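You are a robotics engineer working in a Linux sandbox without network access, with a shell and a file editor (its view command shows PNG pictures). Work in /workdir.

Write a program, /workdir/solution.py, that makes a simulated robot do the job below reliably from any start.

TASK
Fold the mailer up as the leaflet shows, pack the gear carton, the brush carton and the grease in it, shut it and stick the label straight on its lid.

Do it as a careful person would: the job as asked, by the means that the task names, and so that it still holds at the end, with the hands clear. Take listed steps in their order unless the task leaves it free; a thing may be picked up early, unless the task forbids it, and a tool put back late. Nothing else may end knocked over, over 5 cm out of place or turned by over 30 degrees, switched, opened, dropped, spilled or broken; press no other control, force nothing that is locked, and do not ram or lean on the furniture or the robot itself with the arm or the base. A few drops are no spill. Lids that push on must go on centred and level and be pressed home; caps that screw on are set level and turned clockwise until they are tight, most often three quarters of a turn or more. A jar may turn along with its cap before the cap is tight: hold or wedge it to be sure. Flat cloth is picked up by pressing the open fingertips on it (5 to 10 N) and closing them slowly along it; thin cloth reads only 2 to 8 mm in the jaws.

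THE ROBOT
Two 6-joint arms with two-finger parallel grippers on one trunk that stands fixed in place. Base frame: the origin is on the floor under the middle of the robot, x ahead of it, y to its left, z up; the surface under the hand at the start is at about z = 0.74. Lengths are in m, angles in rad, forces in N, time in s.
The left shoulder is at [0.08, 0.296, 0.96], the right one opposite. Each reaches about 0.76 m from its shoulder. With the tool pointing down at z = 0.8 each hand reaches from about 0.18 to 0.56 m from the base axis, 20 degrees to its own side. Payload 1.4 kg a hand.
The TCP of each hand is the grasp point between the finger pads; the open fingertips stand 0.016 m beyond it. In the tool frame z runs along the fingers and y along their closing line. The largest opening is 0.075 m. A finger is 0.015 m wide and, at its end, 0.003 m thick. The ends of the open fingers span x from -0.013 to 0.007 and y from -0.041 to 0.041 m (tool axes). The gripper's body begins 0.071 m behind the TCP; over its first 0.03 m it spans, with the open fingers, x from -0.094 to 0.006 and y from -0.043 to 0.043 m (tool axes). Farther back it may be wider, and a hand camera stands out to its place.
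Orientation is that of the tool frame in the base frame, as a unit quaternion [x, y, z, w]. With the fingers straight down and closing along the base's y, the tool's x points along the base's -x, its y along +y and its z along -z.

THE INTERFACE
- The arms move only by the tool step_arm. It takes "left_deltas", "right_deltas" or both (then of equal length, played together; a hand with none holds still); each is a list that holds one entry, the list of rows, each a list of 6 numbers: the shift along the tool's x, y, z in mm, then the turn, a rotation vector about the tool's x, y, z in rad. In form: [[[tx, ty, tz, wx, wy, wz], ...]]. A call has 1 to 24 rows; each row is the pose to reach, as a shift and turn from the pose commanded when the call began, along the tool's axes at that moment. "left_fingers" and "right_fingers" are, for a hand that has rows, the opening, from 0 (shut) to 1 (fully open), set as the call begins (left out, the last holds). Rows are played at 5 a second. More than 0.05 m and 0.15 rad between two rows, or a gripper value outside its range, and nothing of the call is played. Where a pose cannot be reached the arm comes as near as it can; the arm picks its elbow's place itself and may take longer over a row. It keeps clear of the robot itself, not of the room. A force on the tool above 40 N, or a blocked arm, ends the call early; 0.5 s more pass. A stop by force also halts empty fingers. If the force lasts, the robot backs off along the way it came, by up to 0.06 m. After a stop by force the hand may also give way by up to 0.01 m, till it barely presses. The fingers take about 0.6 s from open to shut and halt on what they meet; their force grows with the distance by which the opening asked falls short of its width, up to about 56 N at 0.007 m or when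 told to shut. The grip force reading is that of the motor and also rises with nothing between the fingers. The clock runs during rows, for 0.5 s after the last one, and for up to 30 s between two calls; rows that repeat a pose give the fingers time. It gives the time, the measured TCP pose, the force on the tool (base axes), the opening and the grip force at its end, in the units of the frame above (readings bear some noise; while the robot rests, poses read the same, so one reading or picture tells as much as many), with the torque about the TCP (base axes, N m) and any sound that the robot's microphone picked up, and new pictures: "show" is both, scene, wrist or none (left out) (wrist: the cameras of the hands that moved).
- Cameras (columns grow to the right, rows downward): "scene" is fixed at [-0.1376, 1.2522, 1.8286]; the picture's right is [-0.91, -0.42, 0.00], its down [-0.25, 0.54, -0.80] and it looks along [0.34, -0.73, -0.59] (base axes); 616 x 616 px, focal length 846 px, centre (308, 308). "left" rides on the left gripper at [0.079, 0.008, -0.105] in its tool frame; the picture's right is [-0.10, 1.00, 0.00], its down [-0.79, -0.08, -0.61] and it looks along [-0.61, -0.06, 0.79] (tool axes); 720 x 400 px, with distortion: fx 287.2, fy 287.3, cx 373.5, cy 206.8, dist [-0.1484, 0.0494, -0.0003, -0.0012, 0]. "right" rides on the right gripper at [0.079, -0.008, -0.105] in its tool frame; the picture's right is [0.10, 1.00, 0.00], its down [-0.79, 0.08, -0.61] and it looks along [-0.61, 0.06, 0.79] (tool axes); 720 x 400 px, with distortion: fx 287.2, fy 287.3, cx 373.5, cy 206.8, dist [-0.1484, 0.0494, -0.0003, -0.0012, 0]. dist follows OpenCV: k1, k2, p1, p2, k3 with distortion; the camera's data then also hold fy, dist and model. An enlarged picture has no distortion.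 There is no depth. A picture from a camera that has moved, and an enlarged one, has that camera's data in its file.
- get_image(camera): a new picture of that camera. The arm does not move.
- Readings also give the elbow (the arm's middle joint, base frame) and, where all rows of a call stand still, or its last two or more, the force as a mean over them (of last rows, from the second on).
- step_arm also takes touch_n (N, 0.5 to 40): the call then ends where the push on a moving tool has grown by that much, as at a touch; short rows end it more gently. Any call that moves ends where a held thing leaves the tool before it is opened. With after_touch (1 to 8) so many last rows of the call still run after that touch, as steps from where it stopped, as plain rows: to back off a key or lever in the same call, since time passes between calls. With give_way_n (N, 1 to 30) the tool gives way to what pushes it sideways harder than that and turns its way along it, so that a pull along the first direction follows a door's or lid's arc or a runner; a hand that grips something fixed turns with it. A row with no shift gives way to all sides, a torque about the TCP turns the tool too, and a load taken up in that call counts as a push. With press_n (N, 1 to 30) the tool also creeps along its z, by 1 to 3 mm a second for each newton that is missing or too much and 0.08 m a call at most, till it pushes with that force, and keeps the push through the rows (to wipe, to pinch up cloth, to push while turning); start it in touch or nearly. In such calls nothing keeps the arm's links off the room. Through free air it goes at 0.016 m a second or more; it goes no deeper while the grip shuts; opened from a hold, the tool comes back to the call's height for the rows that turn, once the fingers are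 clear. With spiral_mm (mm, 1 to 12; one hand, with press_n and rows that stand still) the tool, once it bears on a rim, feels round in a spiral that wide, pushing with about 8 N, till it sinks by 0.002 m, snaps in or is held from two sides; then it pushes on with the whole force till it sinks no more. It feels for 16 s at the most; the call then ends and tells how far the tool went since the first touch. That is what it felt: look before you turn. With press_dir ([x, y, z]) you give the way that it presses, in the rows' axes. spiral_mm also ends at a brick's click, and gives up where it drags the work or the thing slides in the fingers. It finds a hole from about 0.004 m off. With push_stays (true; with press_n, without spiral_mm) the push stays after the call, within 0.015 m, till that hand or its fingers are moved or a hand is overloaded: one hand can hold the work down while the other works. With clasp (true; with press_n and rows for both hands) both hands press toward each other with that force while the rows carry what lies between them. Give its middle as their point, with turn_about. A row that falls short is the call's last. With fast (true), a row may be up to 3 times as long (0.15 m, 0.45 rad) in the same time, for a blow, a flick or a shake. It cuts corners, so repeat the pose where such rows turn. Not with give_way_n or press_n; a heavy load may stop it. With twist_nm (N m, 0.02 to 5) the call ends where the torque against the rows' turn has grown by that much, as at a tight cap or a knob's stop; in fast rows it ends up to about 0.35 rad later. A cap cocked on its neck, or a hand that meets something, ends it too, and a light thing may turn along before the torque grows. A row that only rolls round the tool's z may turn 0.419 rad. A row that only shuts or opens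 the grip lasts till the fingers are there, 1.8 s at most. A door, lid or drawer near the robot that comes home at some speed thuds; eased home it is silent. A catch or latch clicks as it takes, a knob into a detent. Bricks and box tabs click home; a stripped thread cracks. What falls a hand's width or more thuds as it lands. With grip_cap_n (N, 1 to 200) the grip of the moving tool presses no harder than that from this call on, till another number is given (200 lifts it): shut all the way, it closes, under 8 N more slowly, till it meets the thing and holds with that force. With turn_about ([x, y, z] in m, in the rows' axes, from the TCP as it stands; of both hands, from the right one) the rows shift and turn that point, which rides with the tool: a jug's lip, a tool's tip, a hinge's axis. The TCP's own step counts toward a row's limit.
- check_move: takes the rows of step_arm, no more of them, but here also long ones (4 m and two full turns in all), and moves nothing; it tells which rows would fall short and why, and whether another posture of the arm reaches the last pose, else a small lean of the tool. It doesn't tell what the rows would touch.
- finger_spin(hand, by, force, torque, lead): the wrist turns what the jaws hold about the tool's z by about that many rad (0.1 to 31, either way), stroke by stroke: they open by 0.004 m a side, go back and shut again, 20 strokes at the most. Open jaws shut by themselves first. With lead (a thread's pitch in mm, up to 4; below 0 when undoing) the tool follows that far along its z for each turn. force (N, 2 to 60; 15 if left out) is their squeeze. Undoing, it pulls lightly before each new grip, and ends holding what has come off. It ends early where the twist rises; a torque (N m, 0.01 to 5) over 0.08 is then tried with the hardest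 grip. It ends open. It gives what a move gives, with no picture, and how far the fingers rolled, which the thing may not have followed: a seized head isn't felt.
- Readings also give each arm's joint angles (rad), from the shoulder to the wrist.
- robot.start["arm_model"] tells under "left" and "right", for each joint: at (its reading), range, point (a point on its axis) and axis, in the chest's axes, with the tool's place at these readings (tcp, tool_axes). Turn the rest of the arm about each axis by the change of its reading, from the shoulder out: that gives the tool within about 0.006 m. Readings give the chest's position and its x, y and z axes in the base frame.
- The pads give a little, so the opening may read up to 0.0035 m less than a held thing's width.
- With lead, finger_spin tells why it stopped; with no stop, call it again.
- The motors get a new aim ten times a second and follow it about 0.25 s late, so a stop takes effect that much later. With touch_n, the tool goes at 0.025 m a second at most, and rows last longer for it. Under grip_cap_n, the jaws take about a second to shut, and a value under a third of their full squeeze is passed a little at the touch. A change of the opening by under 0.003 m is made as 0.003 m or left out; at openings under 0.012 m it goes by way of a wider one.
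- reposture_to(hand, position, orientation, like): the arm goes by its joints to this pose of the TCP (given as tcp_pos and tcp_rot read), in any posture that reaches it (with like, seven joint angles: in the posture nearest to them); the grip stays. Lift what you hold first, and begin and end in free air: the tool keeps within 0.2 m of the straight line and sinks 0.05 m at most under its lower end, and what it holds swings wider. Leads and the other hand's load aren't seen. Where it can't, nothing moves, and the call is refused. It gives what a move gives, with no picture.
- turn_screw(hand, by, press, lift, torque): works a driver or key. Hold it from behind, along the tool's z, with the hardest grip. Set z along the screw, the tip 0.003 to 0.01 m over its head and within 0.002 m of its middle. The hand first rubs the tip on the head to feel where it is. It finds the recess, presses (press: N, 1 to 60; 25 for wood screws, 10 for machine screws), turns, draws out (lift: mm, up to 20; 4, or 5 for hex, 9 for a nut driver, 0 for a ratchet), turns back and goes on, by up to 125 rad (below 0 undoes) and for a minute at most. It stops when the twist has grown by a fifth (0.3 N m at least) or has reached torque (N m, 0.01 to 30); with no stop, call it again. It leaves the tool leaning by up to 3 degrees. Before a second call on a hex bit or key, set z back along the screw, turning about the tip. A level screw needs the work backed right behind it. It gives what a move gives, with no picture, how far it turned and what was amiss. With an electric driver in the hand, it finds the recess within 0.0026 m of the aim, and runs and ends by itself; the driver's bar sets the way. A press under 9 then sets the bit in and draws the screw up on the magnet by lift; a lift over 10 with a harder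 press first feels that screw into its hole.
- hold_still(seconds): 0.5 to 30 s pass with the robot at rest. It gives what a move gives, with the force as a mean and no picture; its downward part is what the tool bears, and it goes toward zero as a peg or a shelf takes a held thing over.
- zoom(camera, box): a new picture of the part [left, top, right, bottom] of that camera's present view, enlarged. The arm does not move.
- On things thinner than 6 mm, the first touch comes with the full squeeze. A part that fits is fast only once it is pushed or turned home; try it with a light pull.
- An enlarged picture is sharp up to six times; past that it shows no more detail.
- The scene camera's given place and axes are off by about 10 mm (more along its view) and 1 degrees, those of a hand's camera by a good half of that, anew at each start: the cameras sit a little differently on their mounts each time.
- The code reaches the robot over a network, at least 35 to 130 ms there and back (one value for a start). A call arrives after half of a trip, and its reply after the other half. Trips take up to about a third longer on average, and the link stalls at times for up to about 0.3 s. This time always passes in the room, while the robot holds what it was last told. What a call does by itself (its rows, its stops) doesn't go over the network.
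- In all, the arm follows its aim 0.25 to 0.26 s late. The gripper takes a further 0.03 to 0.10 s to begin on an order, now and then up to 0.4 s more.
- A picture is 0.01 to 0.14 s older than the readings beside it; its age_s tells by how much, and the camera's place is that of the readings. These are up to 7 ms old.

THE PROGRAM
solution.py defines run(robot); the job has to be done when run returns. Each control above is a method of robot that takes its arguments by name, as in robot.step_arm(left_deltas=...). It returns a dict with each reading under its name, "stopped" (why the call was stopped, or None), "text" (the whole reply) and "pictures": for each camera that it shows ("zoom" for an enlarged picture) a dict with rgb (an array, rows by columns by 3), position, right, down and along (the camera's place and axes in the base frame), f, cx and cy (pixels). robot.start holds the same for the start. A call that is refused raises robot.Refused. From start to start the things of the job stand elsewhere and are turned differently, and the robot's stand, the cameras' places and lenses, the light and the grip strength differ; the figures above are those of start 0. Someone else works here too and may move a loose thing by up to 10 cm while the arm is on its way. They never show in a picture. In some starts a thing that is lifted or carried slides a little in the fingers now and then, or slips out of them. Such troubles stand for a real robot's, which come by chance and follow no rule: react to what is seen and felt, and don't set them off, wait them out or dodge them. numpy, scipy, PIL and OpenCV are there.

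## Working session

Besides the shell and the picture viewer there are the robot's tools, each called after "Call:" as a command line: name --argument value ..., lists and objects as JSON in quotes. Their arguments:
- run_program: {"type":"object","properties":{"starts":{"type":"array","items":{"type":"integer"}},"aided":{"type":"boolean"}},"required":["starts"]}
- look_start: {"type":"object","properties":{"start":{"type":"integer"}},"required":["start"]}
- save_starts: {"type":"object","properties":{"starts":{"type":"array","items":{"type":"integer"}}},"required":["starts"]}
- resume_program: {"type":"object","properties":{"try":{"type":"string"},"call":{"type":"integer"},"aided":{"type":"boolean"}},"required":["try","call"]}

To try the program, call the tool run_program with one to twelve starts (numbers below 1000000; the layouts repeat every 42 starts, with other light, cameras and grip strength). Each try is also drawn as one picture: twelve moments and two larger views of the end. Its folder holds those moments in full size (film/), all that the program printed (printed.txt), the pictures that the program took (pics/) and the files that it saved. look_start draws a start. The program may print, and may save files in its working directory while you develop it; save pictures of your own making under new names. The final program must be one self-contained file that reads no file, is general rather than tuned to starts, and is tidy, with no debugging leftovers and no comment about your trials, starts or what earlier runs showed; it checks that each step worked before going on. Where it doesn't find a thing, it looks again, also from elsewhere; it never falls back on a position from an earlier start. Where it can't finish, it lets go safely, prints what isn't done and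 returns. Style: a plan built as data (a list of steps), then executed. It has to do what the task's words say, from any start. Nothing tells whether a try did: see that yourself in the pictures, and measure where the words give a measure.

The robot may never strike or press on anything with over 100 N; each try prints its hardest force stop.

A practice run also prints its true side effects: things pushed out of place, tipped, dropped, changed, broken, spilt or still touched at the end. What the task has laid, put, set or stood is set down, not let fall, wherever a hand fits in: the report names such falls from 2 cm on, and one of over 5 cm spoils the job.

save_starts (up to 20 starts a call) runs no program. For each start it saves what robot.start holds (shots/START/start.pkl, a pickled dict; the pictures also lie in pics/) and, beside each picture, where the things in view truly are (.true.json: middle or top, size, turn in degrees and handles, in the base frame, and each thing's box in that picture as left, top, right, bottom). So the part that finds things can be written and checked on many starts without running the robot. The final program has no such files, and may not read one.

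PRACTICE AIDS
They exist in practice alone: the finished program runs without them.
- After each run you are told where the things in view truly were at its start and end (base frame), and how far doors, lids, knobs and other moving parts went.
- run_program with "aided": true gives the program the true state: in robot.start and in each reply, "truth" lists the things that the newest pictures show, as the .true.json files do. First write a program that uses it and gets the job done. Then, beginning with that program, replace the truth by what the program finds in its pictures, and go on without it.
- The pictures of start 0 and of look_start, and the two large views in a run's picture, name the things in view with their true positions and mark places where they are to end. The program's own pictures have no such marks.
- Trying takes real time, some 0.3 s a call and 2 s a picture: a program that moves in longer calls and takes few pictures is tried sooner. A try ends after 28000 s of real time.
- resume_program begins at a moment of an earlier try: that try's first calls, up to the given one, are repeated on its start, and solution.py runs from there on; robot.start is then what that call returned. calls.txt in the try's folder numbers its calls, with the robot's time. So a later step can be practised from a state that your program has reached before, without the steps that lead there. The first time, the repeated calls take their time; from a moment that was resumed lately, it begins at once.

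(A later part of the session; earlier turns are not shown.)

```bash
cd /workdir; cat src/f_hand.py src/i_route.py
```

```text
# ---------------------------------------------------------------- moves at the box
# One hand works and the other holds. Moves are written for the box's right side, in mm in the box frame with
# z above the bench; a Cast gives them to the real hands and mirrors them for the left side.

WORKER, HOLDER = "worker", "holder"
CORNER = (6, 0)
ON_CARD = (0.0005, 0.007)
MIRROR = np.diag([-1.0, 1, 1, 1])


class Move:
    """Paths of the hands, with the pace and the options to play them by. Card and lean tell how the mailer is
    folded and tilted at their end; span is the opening that a good grip then reads. An exact move is corrected
    till it arrives, a firm one must meet resistance, and one with clicks is left out once so many were heard.
    Taps are the offsets at which the fingertips then feel for the floor's slots."""

    def __init__(self, paths, pace=0.03, fingers=None, card=None, lean=None, dwell=0.0,
                 exact=False, firm=False, span=None, clicks=None, taps=(), **options):
        self.paths = {name: waypoints(path) for name, path in paths.items()}
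        self.pace, self.fingers, self.card, self.lean, self.dwell = pace, fingers or {}, card or {}, lean, dwell
        self.exact, self.firm, self.span, self.clicks, self.taps, self.options = exact, firm, span, clicks, taps, options


class Cast(namedtuple("Cast", "worker side")):
    """The hand that works, and whether the moves are played as written (1) or mirrored (-1)."""

    def hand(self, role):
        return self.worker if role == WORKER else other_hand(self.worker)

    def angles(self, angles):
        swap = {"left": "right", "right": "left"} if self.side < 0 else {}
        return {" ".join(swap.get(word, word) for word in name.split()): angle for name, angle in angles.items()}

    def tip(self, tip):
        return tip if self.side > 0 else MIRROR @ tip @ np.diag([1.0, -1, 1, 1])

    def moves(self, moves):
        cast = [copy(move) for move in moves]
        for move in cast:
            move.paths = {self.hand(role): [(self.tip(tip), push * [self.side, 1, 1]) for tip, push in path]
                          for role, path in move.paths.items()}
            move.fingers = {self.hand(role): width for role, width in move.fingers.items()}
            move.card = self.angles(move.card)
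        return cast


CASTS = [Cast(hand, side) for hand in HANDS for side in (1, -1)]


def _shut_fingers():
    """Points on the shut fingers in the fingertip frame."""
    sections = np.array([(0, -5, 6, 2.5), (30, -36, 8, 6), (48, -52, 8, 14), (66, -95, 8, 24), (87, -95, 8, 24)])
    points = []
    for up in np.r_[0:30:1.5, 30:88:4]:
        x0, x1, thick = (np.interp(up, sections[:, 0], sections[:, k]) for k in (1, 2, 3))
        points += [(x, y, -up) for x in np.linspace(x0, x1, 4) for y in (0, thick, -thick)]
    return np.array(points) * MM


SHUT_FINGERS = _shut_fingers()


def hand_axes(facing, pitch=0.0, roll=0.0):
    """Tool axes in the box frame. Facing 0 looks to the back, 90 to the left; pitch leans the fingertips
    the way the hand faces, roll to the left of that."""
    upright = turn(UP * (90 + facing) * DEG) @ np.diag([-1.0, 1.0, -1.0])
    return upright @ turn([-roll * DEG, 0, 0]) @ turn([0, -pitch * DEG, 0])


def hand_at(x, y, z, axes, point=(0, 0)):
    """Fingertip pose in the box frame that puts this point of the fingertips at the place."""
    return pose(np.array([x, y, z]) * MM - UP * CARD / 2, hand_axes(*axes)) @ pose([-point[0] * MM, -point[1] * MM, 0])


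def behind(frame, panel, spot, edge, axes):
    """Fingertip pose at which the shut fingers touch a panel's outer face. The tips aim at a spot of the flat
    pattern, or nearer to the edge beyond it where the edge would else meet the fingers high up."""
    for x, y in np.linspace(spot, edge, 30):
        tip = pose(apply(frame, [x * MM, y * MM, 0]), hand_axes(*axes))
        points = apply(inverse(frame) @ tip, SHUT_FINGERS)
        depth = np.where(_inside(PANELS[panel][3], points[:, :2] / MM), points[:, 2], -1.0)
        if SHUT_FINGERS[depth.argmax(), 2] > -23 * MM:
            break
    tip[:3, 3] -= frame[:3, 2] * (depth.max() + CARD / 2)
    return tip


def shifted(tip, x, y, z):
    return pose(np.array([x, y, z]) * MM) @ tip


def raised(tip, rise):
    return shifted(tip, 0, 0, rise)


def press(newtons):
    return np.array([0.0, 0.0, -newtons])


def slack(path):
    return [tip for tip, _ in path]


def spring_back(peak):
    """The angle that a crease keeps after being folded to this one."""
    return 0.6 * (peak - 8)


def tilted(y, angle):
    """The box tilted about a line on the bench that runs across it."""
    return hinge(np.array([0, y * MM, -CARD / 2]), [1, 0, 0], angle * DEG)


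def arc(angles, crease, contact, first, last, force=0.0, grip=0.0):
    """Path that folds a crease from one angle to another by pushing on a panel.
    While the panel is low, a push toward the crease keeps its edge from sliding down the finger."""
    panel, spot, edge, stances = contact
    path = []
    for angle in np.linspace(first, last, int(np.ceil(abs(last - first) / 8)) + 1):
        frame = panel_frames({**angles, crease: angle})[panel]
        axes = [np.interp(angle, list(stances), values) for values in zip(*stances.values())]
        inward = np.cross(frame[:3, :3] @ np.r_[PANELS[crease][2], 0], frame[:3, 2])
        push = force * frame[:3, 2] + grip * max(np.cos(angle * DEG), 0) * inward
        path.append((behind(frame, panel, spot, edge, axes), push))
    return path


# ---------------------------------------------------------------- ways to hold the mailer

class Hold:
    """Take and leave give a hold's moves; effort is its cost to the router when it's taken just to carry."""
    roles, effort, tip = (HOLDER,), 1.0, None

    def carry(self, shifts):
        """Take the mailer through these shifts of its frame, just off the bench."""
        path = [raised(shift @ self.tip, 6) for shift in [np.eye(4)] + shifts]
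        return Move({HOLDER: path + [shifts[-1] @ self.tip]}, 0.012, carrying=True)


class Bridge(Hold):
    """A pinch on the floor's card between two slots, with the fingertips' corners in the slots."""
    effort, span = 1.5, (0.031, 0.037)

    def __init__(self, x):
        self.tip = hand_at(x + 0.8, 0, 0.5, (-90, 32, 0), CORNER)

    def take(self, angles):
        down = raised(self.tip, 1.5)
        return [Move({HOLDER: [raised(down, 70), raised(down, 8)]}, fingers={HOLDER: 0.048}, grip_cap_n=200),
                Move({HOLDER: raised(down, 3)}, 0.004, taps=(-5, 0.7, 2.2, -0.8, 3.7, -2.3, 5.2, 1.4)),
                Move({HOLDER: (down, press(5))}, fingers={HOLDER: 0.0}, span=self.span, grip_cap_n=30, rest=8),
                Move({HOLDER: self.tip})]

    def leave(self, angles):
        return [Move({HOLDER: self.tip}, fingers={HOLDER: 0.05}, grip_cap_n=200, rest=2),
                Move({HOLDER: [raised(self.tip, 10), raised(self.tip, 70)]}, 0.02)]


class Pin(Hold):
    """Both fingertips press the card on the bench; the press builds up in stages."""

    def __init__(self, tip, width):
        self.tip, self.width = tip, width

    def take(self, angles):
        return [Move({HOLDER: [raised(self.tip, 80), raised(self.tip, 8)]}, fingers={HOLDER: self.width}, grip_cap_n=200),
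                Move({HOLDER: self.tip}, 0.006, rest=0)] \
            + [Move({HOLDER: (self.tip, press(force))}, 0.006, firm=True) for force in (5, 10, 15)]

    def leave(self, angles):
        return [Move({HOLDER: [self.tip, raised(self.tip, 8)]}, 0.006), Move({HOLDER: raised(self.tip, 80)})]


class WallPinch(Hold):
    """A pinch on the front wall, which stands the box firmly on the bench."""
    effort = 0.8
    tip = hand_at(-52, -HALF_DEPTH, 37, (-90, 30, 0))

    def take(self, angles):
        over = shifted(self.tip, 0, -50 * np.cos(angles["front"] * DEG), 0)
        return [Move({HOLDER: [raised(over, 80), raised(over, 30)]}, fingers={HOLDER: 0.032}, grip_cap_n=200),
                Move({HOLDER: over}, 0.01),
                Move({HOLDER: [blend(over, self.tip, 0.5), self.tip]}, 0.002, {HOLDER: 0.0}, {"front": 90}, span=ON_CARD, rest=4),
                Move({HOLDER: (self.tip, press(8))}, 0.005)]

    def leave(self, angles):
        return [Move({HOLDER: self.tip}), Move({HOLDER: self.tip}, fingers={HOLDER: 0.028}, rest=2),
                Move({HOLDER: [raised(self.tip, 30), raised(self.tip, 80)]}, 0.02)]


class TuckPinch(Hold):
    """A pinch on the tuck flap of the upright lid."""
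    tip = hand_at(-35, HALF_DEPTH, 190, (-90, 35, 0))

    def bent(self, bend):
        return self.riding({"back": 90, "lid": -bend / 8, "tuck": bend})

    def riding(self, angles):
        return panel_frames(angles)["tuck"] @ inverse(panel_frames({"back": 90})["tuck"]) @ self.tip

    def take(self, angles):
        over = pose(self.riding(angles)[:3, 3], self.tip[:3, :3])
        return [Move({HOLDER: [shifted(over, -50, 0, 35), shifted(over, -25, 0, 15)]}, fingers={HOLDER: 0.05}, grip_cap_n=200),
                Move({HOLDER: over}, 0.012),
                Move({HOLDER: [blend(over, self.tip, 0.5), self.tip]}, 0.004, {HOLDER: 0.0}, {"lid": 0, "tuck": 0},
                     span=ON_CARD, rest=4),
                Move({HOLDER: (self.tip, press(4))}, 0.005)]

    def leave(self, angles):
        tip = self.bent(angles["tuck"] if angles["tuck"] > 15 else 0)
        return [Move({HOLDER: tip}, 0.012), Move({HOLDER: tip}, fingers={HOLDER: 0.03}, rest=2),
                Move({HOLDER: [tip @ pose([0, 0, -0.06]), shifted(tip, -90, -40, 30)]}, 0.02)]


class Backstop(Hold):
    """A finger behind the back wall, so that the box can be pushed from the front."""
    tip = hand_at(0, HALF_DEPTH + 7, 30, (-90, 30, 0), (0, -21))

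    def take(self, angles):
        way = [shifted(self.tip, -150, 15, 90), shifted(self.tip, -40, 15, 30), shifted(self.tip, 0, 8, 0)]
        return [Move({HOLDER: way}, 0.02, {HOLDER: 0.042}, grip_cap_n=200), Move({HOLDER: self.tip}, 0.004)]

    def leave(self, angles):
        return [Move({HOLDER: [shifted(self.tip, 0, 12, 10), shifted(self.tip, -150, 15, 90)]}, 0.02)]

    def bracing(self, path):
        """The worker's path, with the holder pushing back from behind the box."""
        path = waypoints(path)
        return {WORKER: path, HOLDER: [(self.tip, np.array([0, -push[1], 0])) for _, push in path]}


class Clasp(Hold):
    """Both hands' shut fingers on the ends of the closed box, to slide it."""
    roles = (WORKER, HOLDER)
    tip = hand_at(97.5, 0, 22, (0, 20, 22))

    def paths(self, stages):
        """Both hands' paths through stages of (the box's shift, mm out, mm up, squeeze)."""
        return {role: [(shift @ cast.tip(shifted(self.tip, out, 0, up)), shift[:3, 0] * -cast.side * squeeze)
                       for shift, out, up, squeeze in stages]
                for role, cast in ((WORKER, Cast("right", 1)), (HOLDER, Cast("left", -1)))}

    def take(self, angles):
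        return [Move(self.paths([(np.eye(4), 25, 60, 0), (np.eye(4), 12, 0, 0)]), 0.02, {WORKER: 0.0, HOLDER: 0.0}),
                Move(self.paths([(np.eye(4), 0, 0, 0), (np.eye(4), 0, 0, 4)]), 0.005)]

    def carry(self, shifts):
        return Move(self.paths([(shift, 0, 0, 4) for shift in shifts]), 0.008)

    def leave(self, angles):
        return [Move(self.paths([(np.eye(4), 0, 0, 0), (np.eye(4), 15, 0, 0), (np.eye(4), 25, 60, 0)]), 0.012)]


BRIDGES = [Bridge(86), Bridge(-86)]
FLOOR_PIN = Pin(hand_at(-30, 29, 3, (-90, 35, 0), CORNER), 0.044)
FLAP_PIN = Pin(hand_at(-190, 0, 3, (0, 15, 0), CORNER), 0.036)
WALL_PINCH, TUCK_PINCH, BACKSTOP, CLASP = WallPinch(), TuckPinch(), Backstop(), Clasp()


# ---------------------------------------------------------------- where on the bench each phase is done
# The hands reach each fold only with the mailer at certain places, so it is carried about between the phases.

Grip = namedtuple("Grip", "cast hold")
Leg = namedtuple("Leg", "grip boxes rehearsal")
Stop = namedtuple("Stop", "legs grip box rehearsal")
SET_ASIDE_COST = 3.0


def after(angles, moves):
    """The crease angles that these moves leave."""
    for move in moves:
        angles = {**angles, **move.card}
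    return angles


def rehearse(grip, steps, angles, support=FLOOR_CORNERS):
    """A rehearsal of taking a hold, doing these steps and letting go."""
    seen = grip.cast.angles(angles)
    moves = grip.hold.take(seen) if grip.hold else []
    for step in steps:
        moves += step.moves(after(seen, moves), grip.hold)
    moves += grip.hold.leave(after(seen, moves)) if grip.hold else []
    return Rehearsal(grip.cast.moves(moves), angles, support)


class Router:
    """Finds the cheapest way through the phases on a grid of places round the box's present one."""
    STRIDE = np.array([0.02, 0.02, 7.5 * DEG])

    def __init__(self, room, phases):
        self.room, self.phases, angles = room, phases, room.angles
        here = np.r_[room.box[:2, 3], heading(room.box)]
        low = np.minimum(np.ceil(([0.24, -0.2] - here[:2]) / 0.02), 0).astype(int)
        high = np.maximum(np.floor(([0.58, 0.26] - here[:2]) / 0.02), 0).astype(int)
        cells = np.moveaxis(np.mgrid[low[0]:high[0] + 1, low[1]:high[1] + 1, :48], 0, -1)
        self.boxes, self.start = flat_poses(here + cells * self.STRIDE), (-low[0], -low[1], 0)
        self.layers, self.rehearsals, packed = [], [], set()
        for phase in phases:
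            items = {name: item for name, item in room.items.items() if name not in packed}
            ways = {grip: rehearse(grip, phase.steps_left(grip, angles), angles) for grip in phase.grips}
            carries = {grip: rehearse(grip, [], angles, FLOOR_CORNERS / 2) for grip in phase.carriers}
            for rehearsal in carries.values() if phase is phases[0] else ():
                rehearsal.excuse(room)
            self.rehearsals.append((ways, carries))
            self.layers.append([{grip: self.margins(rehearsal, items, phase.packs, angles) for grip, rehearsal in ways.items()},
                                {grip: self.margins(rehearsal, items, (), angles) for grip, rehearsal in carries.items()}])
            angles, packed = next(iter(ways.values())).end, packed | set(phase.packs)

    def margins(self, rehearsal, items, packs, angles):
        """Maps of the margin to the room, and to each loose item."""
        boxes = self.boxes.reshape(-1, 4, 4)
        maps = {None: rehearsal.margins(self.room, boxes)}
        alive = maps[None] > 0
        for name, item in items.items():
            maps[name] = np.ones(len(boxes))
            if alive.any():
                maps[name][alive] = rehearsal.footprint_margins(item, boxes[alive])
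                if name in packs:
                    picking = packing_margins(self.room, name, item.frame[None], boxes[alive], angles)[0]
                    maps[name][alive] = np.minimum(maps[name][alive], picking)
        return {name: values.reshape(self.boxes.shape[:3]) for name, values in maps.items()}

    @staticmethod
    def spread(value, toll):
        """From each cell, the least cost of carrying the box on to any cell and paying the value there."""
        cost = np.where(np.isfinite(toll), value + toll, np.inf)
        while True:
            less = np.minimum(cost, minimum_filter(cost, 3, mode=("nearest", "nearest", "wrap")) + toll)
            if (less == cost).all():
                return cost
            cost = less

    def descend(self, cost, final, cell):
        cells = [cell]
        while cost[cells[-1]] < final[cells[-1]]:
            near = cells[-1] + np.mgrid[-1:2, -1:2, -1:2].reshape(3, -1).T
            near[:, 2] %= cost.shape[2]
            near = near[((near >= 0) & (near < cost.shape)).all(1)]
            cells.append(tuple(near[cost[tuple(near.T)].argmin()]))
        return cells

    def solve(self, aside):
        """Cost and stops of the best way, with these items out of it."""
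        def cost_of(maps):
            return penalty(np.min([values for name, values in maps.items() if name not in aside], 0))

        value, trail = np.zeros(self.boxes.shape[:3]), []
        for phase, (ways, carries) in reversed(list(zip(self.phases, self.layers))):
            doing = {grip: 4 * cost_of(maps) for grip, maps in ways.items()}
            values, rounds = [value + np.min(list(doing.values()), 0)], []
            tolls = {grip: 0.02 + 0.3 * cost_of(maps) for grip, maps in carries.items()}
            for _ in range(phase.regrips if tolls else 0):
                costs = {grip: self.spread(values[-1], toll) for grip, toll in tolls.items()}
                totals = {grip: cost + 3 * tolls[grip] + (0.2 if grip in ways else grip.hold.effort) for grip, cost in costs.items()}
                rounds.append((costs, totals))
                values.append(np.min([values[-1], *totals.values()], 0))
            trail.append((doing, values, rounds, tolls))
            value = values[-1]
        cell, stops = self.start, []
        if not np.isfinite(value[cell]):
            return np.inf, None
        for (doing, values, rounds, tolls), (ways, carries) in zip(reversed(trail), self.rehearsals):
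            legs = []
            for before, (costs, totals) in reversed(list(zip(values, rounds))):
                grip = min(totals, key=lambda grip: totals[grip][cell])
                if totals[grip][cell] < before[cell]:
                    cells = self.descend(costs[grip], before + tolls[grip], cell)
                    legs.append(Leg(grip, np.array([self.boxes[cell] for cell in cells]), carries[grip]))
                    cell = cells[-1]
            grip = min(doing, key=lambda grip: doing[grip][cell])
            stops.append(Stop(legs, grip, self.boxes[cell], ways[grip]))
        return value[self.start], stops

    def best(self):
        """The stops, None if there is no way, and the items that have to be set aside for them."""
        names = tuple(self.room.items)
        least, stops = self.solve(names)
        best = (least + SET_ASIDE_COST * len(names), stops, names)
        for count in range(len(names)):
            for aside in combinations(names, count):
                if least + SET_ASIDE_COST * count < best[0] - 0.5:
                    cost, stops = self.solve(aside)
                    best = min(best, (cost + SET_ASIDE_COST * count, stops, aside), key=lambda way: way[0])
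        return best[1:]
```

```bash
cd /workdir; cat src/j_pilot.py; cat /tmp/f20.py; cat /tmp/body2.py; grep -n "def spring_back" -A6 src/*.py; grep -n "def tilted" -A6 src/*.py
```

```text
# ---------------------------------------------------------------- through free air

ROOMY = 0.035
JOINT_WEIGHTS = np.array([1.0, 1.0, 0.8, 0.6, 0.6, 0.5])
NO_LOAD = np.zeros((0, 4))
ITEM_LOAD = np.array([(x, y, -5, 14) for x in (-12, 12) for y in (-16, 16)]) * MM
LABEL_LOAD = np.array([(x, 0, z, 14) for x in (-16, 16) for z in (10, 35, 58)]) * MM


def in_wrist_view(cameras, points):
    """For each pose of a hand's camera, which points it sees past its own fingers."""
    local = (points - cameras[:, None, :3, 3]) @ cameras[:, :3, :3]
    x, y = np.moveaxis(local[..., :2] / np.maximum(local[..., 2:], 1e-3), -1, 0)
    return (np.abs(x) < 1.25) & (y > -0.68) & (y < 0.55) & (np.abs(x) > 0.6 * y + 0.03)


class Pilot:
    """Takes the hands from place to place, clear of the room and of each other."""

    def __init__(self, rig, room, scene_eye):
        self.rig, self.room, self.scene_eye = rig, room, scene_eye
        self.loads, self.ceiling = {name: NO_LOAD for name in HANDS}, BENCH
        self.random = np.random.default_rng(0)

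    def bulk(self, name, q=None, width=0.0):
        arm = self.rig.arms[name]
        q, width = (arm.posture[None], arm.width) if q is None else (q, width)
        return arm.linkage.balls(q, np.vstack([hand_balls(width), self.loads[name]]), whole=True)

    def gaps(self, name, q, width=0.0):
        """The least gap to anything in each of these postures."""
        balls = self.bulk(name, q, width)
        lower, upper = balls[:, :-len(UPPER_ARM)], balls[:, -len(UPPER_ARM):]
        over_shoulder = np.linalg.norm(lower[:, ARM_BALLS - 1, :2] - self.rig.arms[name].linkage.foot, axis=1) - 0.08
        return np.min([least_gaps(self.room.blocks + self.room.loose_blocks, lower[:, 2:]),
                       (lower[..., 2] - lower[..., 3]).min(1) - self.ceiling, over_shoulder,
                       ball_gaps(lower[:, 3:], self.bulk(other_hand(name))) - 0.012, ball_gaps(lower[:, ARM_BALLS:], upper)], 0)

    @staticmethod
    def along(corners, count):
        """Postures at even steps along each of these broken lines."""
        shares = np.linspace(0, corners.shape[1] - 1, count)
        k = np.minimum(shares.astype(int), corners.shape[1] - 2)
        return corners[:, k] + (shares - k)[:, None] * (corners[:, k + 1] - corners[:, k])

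    def way(self, name, first, last, width):
        """Corners of a clear and short way between two postures."""
        arm = self.rig.arms[name]
        ends = self.gaps(name, np.array([first, last]), width)
        low = np.min([arm.linkage.low + arm.errors[:6] + [0.15, 0.15, 0.15, 0.15, 0.35, 0.15], first, last], 0)
        high = np.max([arm.linkage.high + arm.errors[:6] - [0.15, 0.15, 0.15, 0.15, 0.35, 0.15], first, last], 0)

        def rate(ways):
            q = self.along(ways, 37)
            gaps = self.gaps(name, q.reshape(-1, 6), width).reshape(len(ways), -1)
            steps = np.linalg.norm(np.diff(q, axis=1) * JOINT_WEIGHTS, axis=2)
            gone = np.c_[np.zeros(len(ways)), steps.cumsum(1)]
            wanted = np.minimum(ROOMY, np.minimum(ends[0] + 0.12 * gone, ends[1] + 0.12 * (gone[:, -1:] - gone)))
            short = np.maximum(wanted - gaps, 0)[:, 1:] / 0.008
            safe = (gaps > np.minimum(0.003, ends.min() - 0.003)).all(1)
            return gone[:, -1] + (short ** 2 * steps).sum(1) + 5 * ~safe, short.max(1), safe

        ways = np.linspace(first, last, 4)[None]
        for attempt in range(16):
            costs, short, safe = rate(ways)
            k = costs.argmin()
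            if safe[k] and (short[k] < (0.6 if attempt < 2 else 1.2) or attempt > 4):
                return ways[k]
            ways = np.repeat(ways[k][None], 48, 0)
            spread = self.random.choice([0.05, 0.12, 0.25, 0.5], (47, 1, 1)) / JOINT_WEIGHTS
            ways[1:, 1:3] += spread * (self.random.normal(size=(47, 1, 6)) + self.random.normal(size=(47, 2, 6))) / 2
            if attempt == 0:
                for row, rise in enumerate((40, 80, 130, 180), 1):
                    ways[row, 1:3] = arm.linkage.joints(raised(arm.linkage.tips(np.array([first, last])), rise))
            ways = np.where(np.isnan(ways), ways[0], ways).clip(low, high)
        raise Failed(f"the {name} hand finds no free way")

    def path(self, name, goal, width):
        """Fingertip poses, a row apart, that lead to the goal."""
        arm = self.rig.arms[name]
        last = arm.linkage.joints(goal[None])[0]
        if not np.isfinite(last).all():
            raise Failed(f"the {name} hand can't reach {np.round(goal[:3, 3], 3)}")
        first = arm.linkage.joints(arm.aim[None])[0]
        first = first if np.abs(first - arm.posture).max() < 0.3 else arm.posture
        if np.abs(last - first).max() < 0.12:
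            return [goal]
        q = self.along(self.way(name, first, last, width)[None], 151)[0]
        tips = arm.linkage.tips(q)
        steps = np.array([twist(inverse(a) @ b) for a, b in zip(tips, tips[1:])])
        rows = np.max([np.linalg.norm(steps[:, :3], axis=1) / 0.034, np.linalg.norm(steps[:, 3:], axis=1) / 0.098,
                       np.abs(np.diff(q, axis=0)).max(1) / 0.14], 0).cumsum()
        marks = np.linspace(0, rows[-1], int(np.ceil(rows[-1])) + 1)[1:-1]
        return [tips[k] for k in np.searchsorted(rows, marks) + 1] + [goal]

    def fly(self, name, goal, width=None, rest=1):
        """A stop leaves the commanded pose in doubt; it shows once the hand rests in free air."""
        arm = self.rig.arms[name]
        carrying = len(self.loads[name]) > 0
        fingers = {} if carrying or width is None else {name: width}
        self.rig.move({name: self.path(name, goal, max(arm.width, width or 0.0))}, 0.04, fingers, max(rest, 2 * arm.unsure), carrying)
        if arm.unsure and np.abs(arm.q - arm.q_aim).max() > 0.012:
            arm.resync()
            self.rig.move({name: goal}, 0.02, rest=2, carrying=carrying)
        arm.unsure = False

    def hiding(self, name, q, points):
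        """The share of these points that the arm hides from the scene camera in each posture."""
        return balls_hide(self.bulk(name, q), np.tile(self.scene_eye, (len(q), 1)), points).mean(1)

    def effort(self, name, q):
        return np.linalg.norm((q - self.rig.arms[name].posture) * JOINT_WEIGHTS, axis=1)

    def distance_to_box(self, name):
        return np.linalg.norm((self.rig.arms[name].tip - self.room.box)[:3, 3])

    def usable(self, name, tips, gap, most):
        """Some of these poses that the hand can take with this gap to everything, and their postures."""
        q, margin = self.room.postures(name, tips)
        keep = np.flatnonzero(margin > 0.012)[:4 * most]
        keep = keep[self.gaps(name, q[keep]) > gap][:most] if len(keep) else keep
        return tips[keep], q[keep]

    def outlooks(self, name, target, nearest, farthest, most=150):
        """Poses from which the hand's camera looks at a place from all round."""
        count = 3000
        azimuth, roll = self.random.uniform(-np.pi, np.pi, (2, count))
        slant = np.arccos(self.random.uniform(0.55, 1, count))
        axes = turns(2, azimuth) @ turns(1, np.pi - slant) @ turns(2, roll)
        cameras = np.tile(np.eye(4), (count, 1, 1))
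        cameras[:, :3, 3] = target - axes[:, :, 2] * self.random.uniform(nearest, farthest, (count, 1))
        cameras[:, :3, :3] = axes @ turns(0, -self.random.uniform(0.2, 0.4, count))
        arm = self.rig.arms[name]
        return self.usable(name, np.concatenate([arm.aim[None], cameras @ inverse(arm.camera)]), 0.028, most)

    def vantage(self, name, points, nearest, farthest, tried=()):
        """The pose from which the hand's camera sees these points best, while the scene camera sees them too.
        It keeps away from the places that the camera has tried."""
        tips, q = self.outlooks(name, points.mean(0), nearest, farthest)
        if not len(tips):
            raise Failed(f"the {name} hand finds no place to look from")
        cameras = tips @ self.rig.arms[name].camera
        eyes = cameras[:, :3, 3]
        seen = in_wrist_view(cameras, points) & ~balls_hide(self.bulk(other_hand(name)), eyes, points)
        if self.room.box is not None:
            stack = self.room.box @ panel_stack(self.room.angles)
            seen &= np.array([card_hits(stack, eye, points)[1] > -3 * MM for eye in eyes])
        worth = seen.mean(1) - 0.35 * self.hiding(name, q, points) - 0.07 * self.effort(name, q) \
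            - 0.6 * np.linalg.norm(eyes - points.mean(0), axis=1) \
            - sum(5 * (0.14 - np.linalg.norm(eyes - eye, axis=1)).clip(0) for eye in tried)
        best = np.argsort(-worth)[:16]
        direct = self.along(np.stack([np.tile(self.rig.arms[name].posture, (len(best), 1)), q[best]], 1), 10)
        gaps = self.gaps(name, direct.reshape(-1, 6)).reshape(len(best), -1)
        return tips[best[(worth[best] - 8 * (np.minimum(gaps[:, 0], 0.02) - gaps.min(1)).clip(0, 0.04)).argmax()]]

    def berth(self, name):
        """A pose out at the arm's own side that leaves the scene camera its view of the bench."""
        side = self.rig.arms[name].side
        tips = np.array([pose([0.06 + reach * np.cos(swing * DEG), side * (0.3 + reach * np.sin(swing * DEG)), height],
                              tool_axes(side * swing, lean, side * swing))
                         for swing in (55, 70, 85) for reach in (0.22, 0.3, 0.38) for height in (0.9, 0.96) for lean in (0, 25)])
        tips, q = self.usable(name, tips, 0.03, len(tips))
        bench = np.array([(x, y, BENCH + 0.04) for x in np.linspace(0.26, 0.6, 8) for y in np.linspace(-0.35, 0.4, 16)])
        return tips[(self.hiding(name, q, bench) + 0.02 * np.abs(q[:, 0] - LEVEL[0])).argmin()]
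exec(open('/workdir/dev/fitt.py').read().split("if __name__")[0])
R=[r for r in load_all(['090_start20']) if r['n'] in (680,692,704)]
ims=[]
for r in R:
    S=[Sighting(view_of(v),b,d) for v,b,d in zip(r['views'],r['vballs'],r['doubts'])]
    for s in S: s.balls=s.balls+[0,0,0,0.002]
    a={**r['angles'],'right wing':90,'left wing':90}
    f=MailerFit(S,r['box'],a,r['creases'],set(r['locked'])|{'right wing','left wing'})
    print(r['n'],r['creases'],f.score,f.agreement,f.angles['lid'],f.angles['tuck'],r['tangles']['lid'])
    ims+=show(r,f,None)[:2]
sheet(ims,2,'/tmp/m.png',420)
exec(open('/tmp/body.py').read().split('job,stops')[0])
for d in sorted(glob.glob('/workdir/runs/090_*')):
    f=sorted(glob.glob(d+'/ck_*.pkl'),key=lambda f:int(f.split('ck_')[1][:-4]))[0]; job=load(f)[0]
    print(d[-2:],*[f"{h[0]} {(apply(a.linkage.stray,[0.19,0,0.85])-[0.19,0,0.85])*1e3//1} {np.degrees(a.errors[:6]).round(1)}" for h,a in job.rig.arms.items()],(job.gauge[:2,3]*1e3).round())
src/f_hand.py:106:def spring_back(peak):
src/f_hand.py-107-    """The angle that a crease keeps after being folded to this one."""
src/f_hand.py-108-    return 0.6 * (peak - 8)
src/f_hand.py-109-
src/f_hand.py-110-
src/f_hand.py-111-def tilted(y, angle):
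src/f_hand.py-112-    """The box tilted about a line on the bench that runs across it."""
src/f_hand.py:111:def tilted(y, angle):
src/f_hand.py-112-    """The box tilted about a line on the bench that runs across it."""
src/f_hand.py-113-    return hinge(np.array([0, y * MM, -CARD / 2]), [1, 0, 0], angle * DEG)
src/f_hand.py-114-
src/f_hand.py-115-
src/f_hand.py-116-def arc(angles, crease, contact, first, last, force=0.0, grip=0.0):
src/f_hand.py-117-    """Path that folds a crease from one angle to another by pushing on a panel.
```

```bash
cd /workdir; cat /tmp/body.py; cat dev/fitt.py dev/data.py; cat dev/harness.py; cat dev/rooms.py
```

```text
import glob,sys
exec(''.join(open(f).read() for f in sorted(glob.glob('/workdir/src/*.py'))))
exec(open('/workdir/dev/truth.py').read()); exec(open('/workdir/dev/harness.py').read())
print=_print
def report(job,name,tip,width=0):
    a=job.rig.arms[name]; q=a.linkage.joints(tip[None]); b=a.linkage.balls(q,hand_balls(width))[0]
    g=np.array([blk.distances(b[:,:3].T)-b[:,3] for blk in TRUNK]); k=np.unravel_index(g[:,2:].argmin(),g[:,2:].shape)
    # as the robot reads it
    qr=q[0]-a.errors[:6]-a.sag(q[0]); L=copy(a.linkage); L.stray=np.eye(4); br=L.balls(qr[None],hand_balls(width))[0]
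    gr=np.array([blk.distances(br[:,:3].T)-br[:,3] for blk in TRUNK]); kr=np.unravel_index(gr[:,2:].argmin(),gr[:,2:].shape)
    print(name,'q',q[0].round(2),'gap',round(g[:,2:].min()*1e3,1),'block',k[0],'ball',k[1]+2,(b[k[1]+2]*1e3).round(),'| read',round(gr[:,2:].min()*1e3,1),kr[0],kr[1]+2,(br[kr[1]+2]*1e3).round(),'err',a.errors[:6].round(3))
job,stops,*_=load('/workdir/runs/090_start36/ck_153.pkl'); job.room.box=flat_pose(0.326,0.107,(37-90)*DEG,BENCH+CARD/2)
for m in Cast('right',1).moves(front_moves({**job.room.angles,'front':29}))[:2]:
    for tip,_ in m.paths['right']: report(job,'right',job.room.box@tip)
print()
job,stops,*_=load(sorted(glob.glob('/workdir/runs/090_start60/ck_6*.pkl'))[-1]); job.room.box=flat_pose(0.376,0.049,(41-90)*DEG,BENCH+CARD/2)
for m in Cast('left',-1).moves(CLASP.leave({})):
    for tip,_ in m.paths['left']: report(job,'left',job.room.box@tip)
exec(open('/workdir/dev/data.py').read())
import time
def short(k): return ''.join(w[0] for w in k.split()) if ' ' in k else k
def sightings(r):
    balls=np.vstack(list(r['balls'].values())).astype(float)
    return [Sighting(view_of(v),balls,1.0 if v['camera'] not in r['holders'] or len(r['views'])==2 else 2.5) for v in r['views']]
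def err(r,f):
    D=inverse(r['tbox'])@f.flat; return np.r_[D[:2,3]*1e3,heading(D)/DEG]
def load_all(runs): return [r for run in runs for r in records(run) if r['kind']=='measure']
def show(r,f,path='/tmp/m.png'):
    ims=[]
    for s,o in zip(f.sightings,f.offsets):
        k=2; im=cv2.resize(s.view.rgb,None,fx=k,fy=k,interpolation=cv2.INTER_CUBIC)
        e=s.edges(f.box@nudge(o),panel_stack(f.angles),np.ones(len(EDGE_PANELS),bool)); _,_,vote=s.match(e,3)
        for u,v,ol in zip(e.pixels,vote,e.outline): cv2.circle(im,tuple(int(x) for x in (u+.5)*k),3 if ol else 2,(0,255,255) if v>0.05 else (255,0,0) if v<-0.05 else (255,255,0),-1)
        ims.append(im)
    if path: sheet(ims,3,path,400)
    return ims
def locked(r):
    a=r['tangles']; return [f'{s} {p}' for s in HANDS if a.get(s+' inner',0)>90 and a.get(s+' top',0)>76 for p in('outer','top','inner')]
def fit(r,mode,S=None):
    S=S or sightings(r); box,angles=r['box'],dict(r['angles']); rng=np.random.default_rng(r['n']); L=locked(r)
    angles.update({k:r['tangles'].get(k,90) for k in L})
    if mode=='wrong':
        for k in r['creases']:
            if k not in L: angles[k]=0 if r['tangles'].get(k,0)>45 else 90
        box=box@flat_pose(*rng.normal(size=2)*0.003,rng.normal()*DEG)
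    if mode=='moved':
        a=rng.uniform(0,7); d=rng.uniform(0.015,0.1); box=box@flat_pose(d*np.cos(a),d*np.sin(a),rng.uniform(-20,20)*DEG)
    f=MailerFit(S,box,angles,r['creases'],L); f.first=f.agreement
    if f.agreement<0.68 or f.score<60: f=max([f]+[MailerFit(S,b,angles,r['creases'],L) for b in likely_places(S,box,angles)],key=lambda f:f.score); f.first=-1
    return f
def job(a):
    r,mode=a; t0=time.time(); f=fit(r,mode); e=err(r,f); seen={NAMES[k] for v in r['views'] for k in v['truth'] if k in NAMES}
    bad=' '.join(f'{short(k)}{"*"*(k in r["creases"])}={a:.0f}({r["tangles"][k]:.0f})' for k,a in f.angles.items() if k in seen and abs(a-r['tangles'][k])>(4 if k in('back','lid') else 7 if 'top' not in k and 'inner' not in k else 20))
    sup=min([f.support[k] for k in r['creases'] if 'top' not in k and 'inner' not in k]+[99]) if len(r['creases'])<5 else 99
    return dict(e=e,t=time.time()-t0,score=f.score,ag=f.agreement,sup=sup,text=f"{r['run'][-2:]} {r['n']} {e.round(1)} sc {f.score:.0f} ag {f.agreement:.2f} sup {sup:.0f} {'reloc' if f.first<0 else ''} {bad}",bad=bad)
if __name__=='__main__':
    from multiprocessing import Pool
    mode=sys.argv[1]; R=load_all(sys.argv[2:])
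    if mode=='wrong': R=[r for r in R if r['creases']]
    if mode=='moved': R=[r for r in R if not r['holders']][::2]
    O=Pool(2).map(job,[(r,mode) for r in R],1); E=np.array([o['e'] for o in O])
    for o in O:
        if o['bad'] or np.abs(o['e']*[1,1,3]).max()>3.5 or o["ag"]<0.68 or o['sup']<6: print(o['text'])
    print(len(O),'rms',np.sqrt((E**2).mean(0)),'time',np.mean([o['t'] for o in O]).round(2),'score',np.percentile([o['score'] for o in O],[0,5,50]),'ag',np.percentile([o['ag'] for o in O],[0,5,50]))
exec(open('/workdir/dev/lib.py').read())
import glob,json,pickle
from PIL import Image
def records(run):
    d=f'/workdir/runs/{run}'; out=[]
    calls=[int(l.split()[0]) for l in open(d+'/calls.txt') if l.split()[-1] in('get_image','zoom')]
    files=sorted([f for f in glob.glob(d+'/pics/*.png') if not os.path.basename(f).startswith('000')],key=lambda f:int(os.path.basename(f).split('_')[0]))
    fn=dict(zip(calls[-len(files):],files))
    with open(d+'/records.pkl','rb') as f:
        try:
            while 1:
                r=pickle.load(f); r['run']=run
                for v in r['views']: v['file']=fn[v['call']]
                out.append(r)
        except EOFError: pass
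    return out
def view_of(v):
    p=json.load(open(v['file'][:-4]+'.json')); p['rgb']=np.array(Image.open(v['file']).convert('RGB')); w=View(p); w.frame=v['frame']; w.camera=v['camera']; return w
def overlay(view,box,angles,colour=(0,255,255),img=None,k=1):
    img=cv2.resize(view.rgb,None,fx=k,fy=k,interpolation=cv2.INTER_CUBIC) if img is None else img
    fr={n:box@f for n,f in panel_frames(angles).items()}
    for n,(*_,o) in PANELS.items():
        p,_=_edge_samples(o,2.5); P=apply(fr[n],np.c_[p*MM,0*p[:,0]]); P=P[~card_hides(fr,view.frame[:3,3],P,2*MM)]
        for u in view.project(P):
            if np.isfinite(u).all(): cv2.circle(img,(int((u[0]+.5)*k),int((u[1]+.5)*k)),0,colour,-1)
    return img
def sheet(imgs,cols,path,h=400):
    imgs=[cv2.resize(i,None,fx=h/i.shape[0],fy=h/i.shape[0],interpolation=cv2.INTER_AREA) if i.shape[0]!=h else i for i in imgs]
    rows=[np.hstack(imgs[i:i+cols]) for i in range(0,len(imgs),cols)]; w=max(r.shape[1] for r in rows)
    Image.fromarray(np.vstack([np.pad(r,((0,0),(0,w-r.shape[1]),(0,0))) for r in rows])).save(path)

import sys,types,time,io,traceback,hashlib
SINGLES=['FLOOR_PIN','FLAP_PIN','WALL_PINCH','TUCK_PINCH','BACKSTOP','CLASP','NO_PUSH','NO_LOAD']
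def _singles(): return {**{n:globals()[n] for n in SINGLES},'B0':BRIDGES[0],'B1':BRIDGES[1]}
class Pk(pickle.Pickler):
    def persistent_id(s,o):
        if isinstance(o,Spy): return 'spy'
        if isinstance(o,(type,types.FunctionType)) and globals().get(o.__name__) is o: return 'g:'+o.__name__
        for n,v in s.singles.items():
            if v is o: return n
class Upk(pickle.Unpickler):
    def persistent_load(s,k): return globals().get('SPY') if k=='spy' else globals()[k[2:]] if k[:2]=='g:' else _singles()[k]
def dump(o,path):
    with open(path,'wb') as f: p=Pk(f); p.singles=_singles(); p.dump(o)
def load(path): return Upk(open(path,'rb')).load()
def say(*a):
    with open('log.txt','a') as f: print(*a,file=f)
def short(k): return ''.join(w[0] for w in k.split()) if ' ' in k else k
def fmt(v,d=0): return '['+' '.join(f'{x:.{d}f}' for x in v)+']'
class Spy:
    def __init__(s,robot,n=0):
        s._r=robot; s.n=n; s.start=robot.start; s.Refused=robot.Refused; s.truth={}; s.pics=0; s.seen(robot.start)
    def seen(s,r):
        s.now={t['name']:t for t in r.get('truth',[])}; s.truth.update(s.now); s.t=r.get('t',getattr(s,'t',0))
    def __getattr__(s,name):
        def call(**kw):
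            if time.time()-T0>REAL_LIMIT: raise KeyboardInterrupt
            r=getattr(s._r,name)(**kw); s.n+=1; s.seen(r); s.pics+=name in('zoom','get_image')
            if r.get('stopped'): say('   !!',s.n,r['stopped'][:90])
            for line in r['text'].split('\n'):
                if 'sound' in line or 'heard' in line or 'click' in line or 'thud' in line or 'reach' in line: say('   >>',s.n,line[:120])
            return r
        return call
    def angles(s): return {NAMES[k]:t['now'] for k,t in s.truth.items() if k in NAMES}
def tbox(job,th=None):
    th=SPY.truth if th is None else th
    if 'mailer' not in th: return None
    keep={n:t for n,t in SPY.now.items() if n=='mailer' or NAMES.get(n) in('front','back','left outer','right outer')}
    T=true_box(keep) if len(keep)>=3 and 'mailer' in keep else flat_pose(*th['mailer']['centre'][:2],th['mailer']['yaw']*DEG,0.7414)
    T=getattr(job,'gauge',np.eye(4))@T; T[2,3]=BENCH+CARD/2; return T
def pos(T): return fmt([T[0,3]*1e3,T[1,3]*1e3,wrap(heading(T)+np.pi/2)/DEG])
def off(A,B): D=inverse(A)@B; return fmt(np.r_[D[:2,3]*1e3,heading(D)/DEG],1)
def wrap_method(cls,name,before=None,after=None):
    old=getattr(cls,name)
    def new(s,*a,**k):
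        if before: before(s,*a,**k)
        r=old(s,*a,**k)
        if after: after(s,r,*a,**k)
        return r
    setattr(cls,name,new)
_rs=Arm.resync
def rs(a):
    if hasattr(a,'q_aim') and sys._getframe(1).f_code.co_name=='fly': say('   desync',a.name,fmt((a.q-a.q_aim)*1e3))
    _rs(a)
Arm.resync=rs
def tag_view(rig,view,*a,**k): view.call=SPY.n; view.truth=dict(SPY.now)
wrap_method(Rig,'look',after=tag_view); wrap_method(Rig,'zoom',after=tag_view)
EXPECT={}
def angle_text(a,ref=None):
    return ' '.join(f'{short(k)}={v:.0f}' for k,v in a.items() if abs(v-EXPECT.get(k,0))>1.5)
def log_verify(job,name,move,tip,push):
    if 'DRY' in globals(): return
    a=job.rig.arms[name]; B=job.room.box; t=''
    if SPY.now:
        now={NAMES[k]:v['now'] for k,v in SPY.now.items() if k in NAMES}; t=angle_text(now); EXPECT.update({k:v for k,v in now.items() if abs(v-EXPECT.get(k,0))>1.5})
        if 'mailer' in SPY.now: t+=' box'+off(B,tbox(job))+(f" tilt {SPY.now['mailer'].get('tilt')}" if SPY.now['mailer'].get('tilt') else '')
    say('     .',SPY.n,name[0].upper(),fmt(apply(inverse(B),a.tip[:3,3])*1e3+[0,0,1.4]),'m'+fmt(B[:3,:3].T@(a.aim-a.tip)[:3,3]*1e3),'F'+fmt(B[:3,:3].T@a.force),f'w{a.width*1e3:.1f}',t)
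wrap_method(Job,'verify',before=log_verify)
def record(job,kind,views,**more):
    if 'DRY' in globals(): return
    rec=dict(kind=kind,n=SPY.n,views=[dict(call=v.call,camera=v.camera,frame=v.frame,truth=v.truth) for v in views],box=job.room.box,angles=dict(job.room.angles),
        balls={h:job.pilot.bulk(h)[0] for h in HANDS},tips={h:a.tip for h,a in job.rig.arms.items()},widths={h:a.width for h,a in job.rig.arms.items()},
        tbox=tbox(job),tangles=SPY.angles(),gauge=getattr(job,'gauge',None),holders=job.holders,phase=PHASE[0],items={k:v.frame for k,v in job.room.items.items()},label=job.room.label,**more)
    with open('records.pkl','ab') as f: pickle.dump(rec,f)
PHASE=['']
_measure=Job.measure
class FakeFit:
    def unseen(s,c): return []
def measure(job,sightings,creases=()):
    if 'DRY' in globals(): return FakeFit()
    views=[s.view for s in sightings]
    record(job,'measure',views,creases=list(creases),locked=set(job.locked),vballs=[s.balls for s in sightings],doubts=[s.doubt for s in sightings]); before=job.room.box
    t0=time.process_time(); fit=_measure(job,sightings,creases); text=f'{time.process_time()-t0:.1f}s '
    text+=f'sc {fit.score:.0f} ag {fit.agreement:.2f} '+''.join(f'?{short(k)} ' for k in fit.unseen(creases)) if fit else 'UNSOUND '
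    if SPY.truth:
        ta=SPY.angles(); text+='err'+off(tbox(job),job.room.box)+' '+' '.join(f'{short(k)}={v:.0f}({ta[k]:.0f})' for k,v in job.room.angles.items() if k in ta and (abs(v-ta[k])>4 or k in creases))
    else: text+=' '.join(f'{short(k)}={v:.0f}' for k,v in job.room.angles.items() if k in creases)
    say('   measure',[v.call for v in views],pos(job.room.box),'moved'+off(before,job.room.box),text)
    return fit
Job.measure=measure
def log_locate(job,r,item):
    t=SPY.truth.get(item); say('   located',item,item in job.packed,t and hasattr(job,'gauge') and fmt(apply(inverse(tbox(job)),apply(job.gauge,t['centre']))*1e3),t and t.get('tilt'))
wrap_method(Job,'locate',after=log_locate)
_sol=Stick.seen_on_lid
def sol(job):
    r=_sol(job); say('   on lid',None if r is None else off(np.eye(4),r),SPY.n); return r
Stick.seen_on_lid=staticmethod(sol)
def describe(grip): return f"{grip.cast.worker[0].upper()}{grip.cast.side:+d} {type(grip.hold).__name__ if grip.hold else '-'}"
def log_route(f,r):
    say(f'   route {time.process_time()-f.t0:.1f}s from',pos(f.job.room.box))
    for ph,st in list(zip(f.plan,f.stops))[:ROUTE_LINES[0]]: say('       ',ph.title[:30].ljust(30),describe(st.grip),pos(st.box),f'{st.rehearsal.margins(f.job.room,st.box[None])[0]*1e3:.0f}',[describe(l.grip)+f' {len(l.boxes)}' for l in st.legs] or '')
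    ROUTE_LINES[0]=3
ROUTE_LINES=[20]
wrap_method(Foreman,'route',before=lambda f:setattr(f,'t0',time.process_time()),after=log_route)
def checkpoint(f):
    title=f.plan[0].title
    if title!=PHASE[0]:
        PHASE[0]=title; say(f'## {title} | call {SPY.n} t {SPY.t:.0f} pics {SPY.pics} cpu {time.process_time():.0f} real {time.time()-T0:.0f}')
        if STOP_AT and title.startswith(STOP_AT): raise KeyboardInterrupt
        if 'DRY' not in globals() and SAVE:
            for st in f.stops:
                for r in [st.rehearsal]+[l.rehearsal for l in st.legs]: r.fields={}
            rp=f.job.rig.reply; f.job.rig.reply=None; dump((f.job,f.stops,len(f.plan),SPY.n,SPY.truth),f'ck_{SPY.n}.pkl'); f.job.rig.reply=rp
wrap_method(Foreman,'arrive',before=checkpoint)
wrap_method(Job,'take',before=lambda j,g:g!=j.grip and g.hold and say('  take',describe(g),SPY.n))
wrap_method(Job,'carry',before=lambda j,l:say('  carry to',pos(l.boxes[-1]),SPY.n))
wrap_method(Job,'set_aside',before=lambda j,n,*a:say('  set aside',n,SPY.n),after=lambda j,r,n,*a:say('  put at',pos(j.room.items[n].frame)))
wrap_method(Job,'feel',after=lambda j,r,*a:say('   felt',fmt(r[:3,3]*1e3,1),SPY.n))
_jf=Arm.joints_for
def jf(s,tip,near):
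    q,m=_jf(s,tip,near)
    if m<0.03: say('   reach',s.name,round(m,3),fmt(q,2),'near',fmt(near,2),'ideal',fmt(s.linkage.joints(tip[None])[0],2),'err',fmt(s.errors[:6],2))
    return q,m
Arm.joints_for=jf
wrap_method(Job,'let_go',before=lambda j:say('  let go',SPY.n))
def log_notice(j,r,name,view):
    t=view.truth.get(name); T=j.room.label@pose([0,0.04,0]) if name=='label' and r else j.room.items[name].frame if r else None
    say('   notice',name,view.call,r and pos(T),off(j.gauge@flat_pose(*t['centre'][:2],t['yaw']*DEG),T) if r and t and hasattr(j,'gauge') else '')
wrap_method(Job,'notice',after=log_notice)
for c_ in(Fold,Pack,Stick): wrap_method(c_,'perform',before=lambda s,j,g,a:say('  do',getattr(getattr(s,'script',None),'__name__',getattr(s,'item','label')),getattr(s,'fixed','') or '',describe(g),'try',a,SPY.n))
_print=print
def print(*a,**k):
    if 'file' in k: return _print(*a,**k)
    say('!!!!',*a); _print(str(a[0])[:120]); SETBACKS[0]-=1
    if SETBACKS[0]<=0: raise KeyboardInterrupt
_get_ready=get_ready
def get_ready(job):
    if RESUME: return
    key=hashlib.md5(np.array(SPY.start['pictures']['scene']['position']).tobytes()).hexdigest()[:8]+'.pkl' if CACHE else ''
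    if CACHE and os.path.exists('/workdir/dev/cache/'+key):
        old=load('/workdir/dev/cache/'+key)
        for h,a in job.rig.arms.items(): a.mount=old.rig.arms[h].mount; a.set_errors(old.rig.arms[h].errors); a.resync()
        job.survey.__dict__.update({**old.survey.__dict__,'arms':job.rig.arms}); job.room.__dict__.update({**old.room.__dict__,'arms':job.rig.arms})
        job.pilot.ceiling=BENCH+0.06
        for h in HANDS: job.park(h)
        job.pilot.ceiling=BENCH; job.look('scene')
    else:
        _get_ready(job)
        if CACHE: rp=job.rig.reply; job.rig.reply=None; dump(job,'cache_'+key); job.rig.reply=rp
    if SPY.truth: job.gauge=job.room.box@inverse(true_box(SPY.truth)); say('gauge',off(true_box(SPY.truth),job.room.box))
    r=job.room; say('edge',round(r.edge,3),'leaflet',pos(r.leaflet.frame),r.leaflet.size.round(2),'pinch',label_pinch_for(r))
_run=run; _Job=Job; _Foreman=Foreman; RESUME=None; STOP_AT=None; SAVE=True; CK=None
def find_ck(st):
    import glob
    for f in sorted(glob.glob('/workdir/runs/*/ck_*.pkl'),reverse=True):
        n=f.split('ck_')[1][:-4]; c=os.path.dirname(f)+'/calls.txt'
        t=[float(l.split()[1]) for l in open(c) if l.split()[0]==n] if os.path.exists(c) else []
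        if t and abs(t[0]-st['t'])<0.11:
            r=load(f); job=r[0]; say('resumed',f)
            for s in('left','right'):
                if s+' outer' in job.locked: job.locked|={s+' front ear',s+' back ear'}; job.room.angles={**job.room.angles,s+' front ear':90,s+' back ear':90}
            return r
    raise Exception('no checkpoint at t=%s'%st['t'])
def run(robot):
    global SPY,T0,RESUME
    SPY=Spy(robot); T0=time.time()
    if robot.start['t']>0:
        job,stops,count,SPY.n,truth=RESUME=find_ck(robot.start); SPY.truth={**truth,**SPY.truth}; job.rig.reply=robot.start
        for a in job.rig.arms.values(): a.set_errors(a.errors); a.unsure=False
        job.packing_cast=getattr(job,'packing_cast',None)
        for r in [r for st in stops for r in [st.rehearsal]+[l.rehearsal for l in st.legs]]: r.shots=[s if len(s)==5 else (s[0],{n:NO_PUSH for n in s[0]})+tuple(s[1:]) for s in r.shots]
        for h,a in job.rig.arms.items(): assert np.abs(a.read[:3,3]-robot.start[h+'_tcp_pos']).max()<0.002 or 'text' in robot.start,'wrong call'
        _Job.__new__=staticmethod(lambda cls,*a:job); _Job.__init__=lambda s,r:None
        def init(s,job,plan): s.job,s.plan,s.stops=job,list(plan)[-count:],(stops if KEEP_ROUTE else [])
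        _Foreman.__init__=init
    try: _run(SPY)
    except KeyboardInterrupt: pass
    except Exception: say(traceback.format_exc()); raise
    finally: say(f'## end call {SPY.n} t {SPY.t:.0f} pics {SPY.pics} cpu {time.process_time():.0f} real {time.time()-T0:.0f}')
KEEP_ROUTE=True; CACHE=False; REAL_LIMIT=1e9; SETBACKS=[99]
exec(open('/workdir/dev/lib.py').read()); import time
LEAF=pickle.load(open('/workdir/dev/leaf.pkl','rb'))
SIZES={'gear carton':(0.056,0.04,0.02),'brush carton':(0.05,0.034,0.018),'grease':(0.042,0.042,0.02)}
def true_room(n):
    st=pickle.load(open(f'/workdir/shots/{n}/start.pkl','rb')); th=true_things(n); room=Room({h:Arm(h,st) for h in HANDS}); a,d,lo,hi,cnt,ea,ex=LEAF[n%42]
    if n%42==13: a,d=-2*DEG,0.655
    room.edge=ex if cnt>100 else 0.19 if d>0.63 else 0.14
    room.leaflet=Thing(flat_pose(0,0,a,BENCH)@pose([d+0.075,0.03,0]),(0.15,0.56,0.3))
    T=lambda t:flat_pose(*t['centre'][:2],t['yaw']*DEG,BENCH)
    room.items={k:Thing(T(th[k]),s) for k,s in SIZES.items()}
    l=th['label']; label=T(l)@pose([0,-0.04,0.0752]); room.feeder=Thing(T(l)@pose([0,0.0425,0]),(0.12,0.118,0.075))
    if 'label feeder' in th: assert np.abs(room.feeder.frame[:2,3]-th['label feeder']['centre'][:2]).max()<0.003,n
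    return room,true_box(th),label
```

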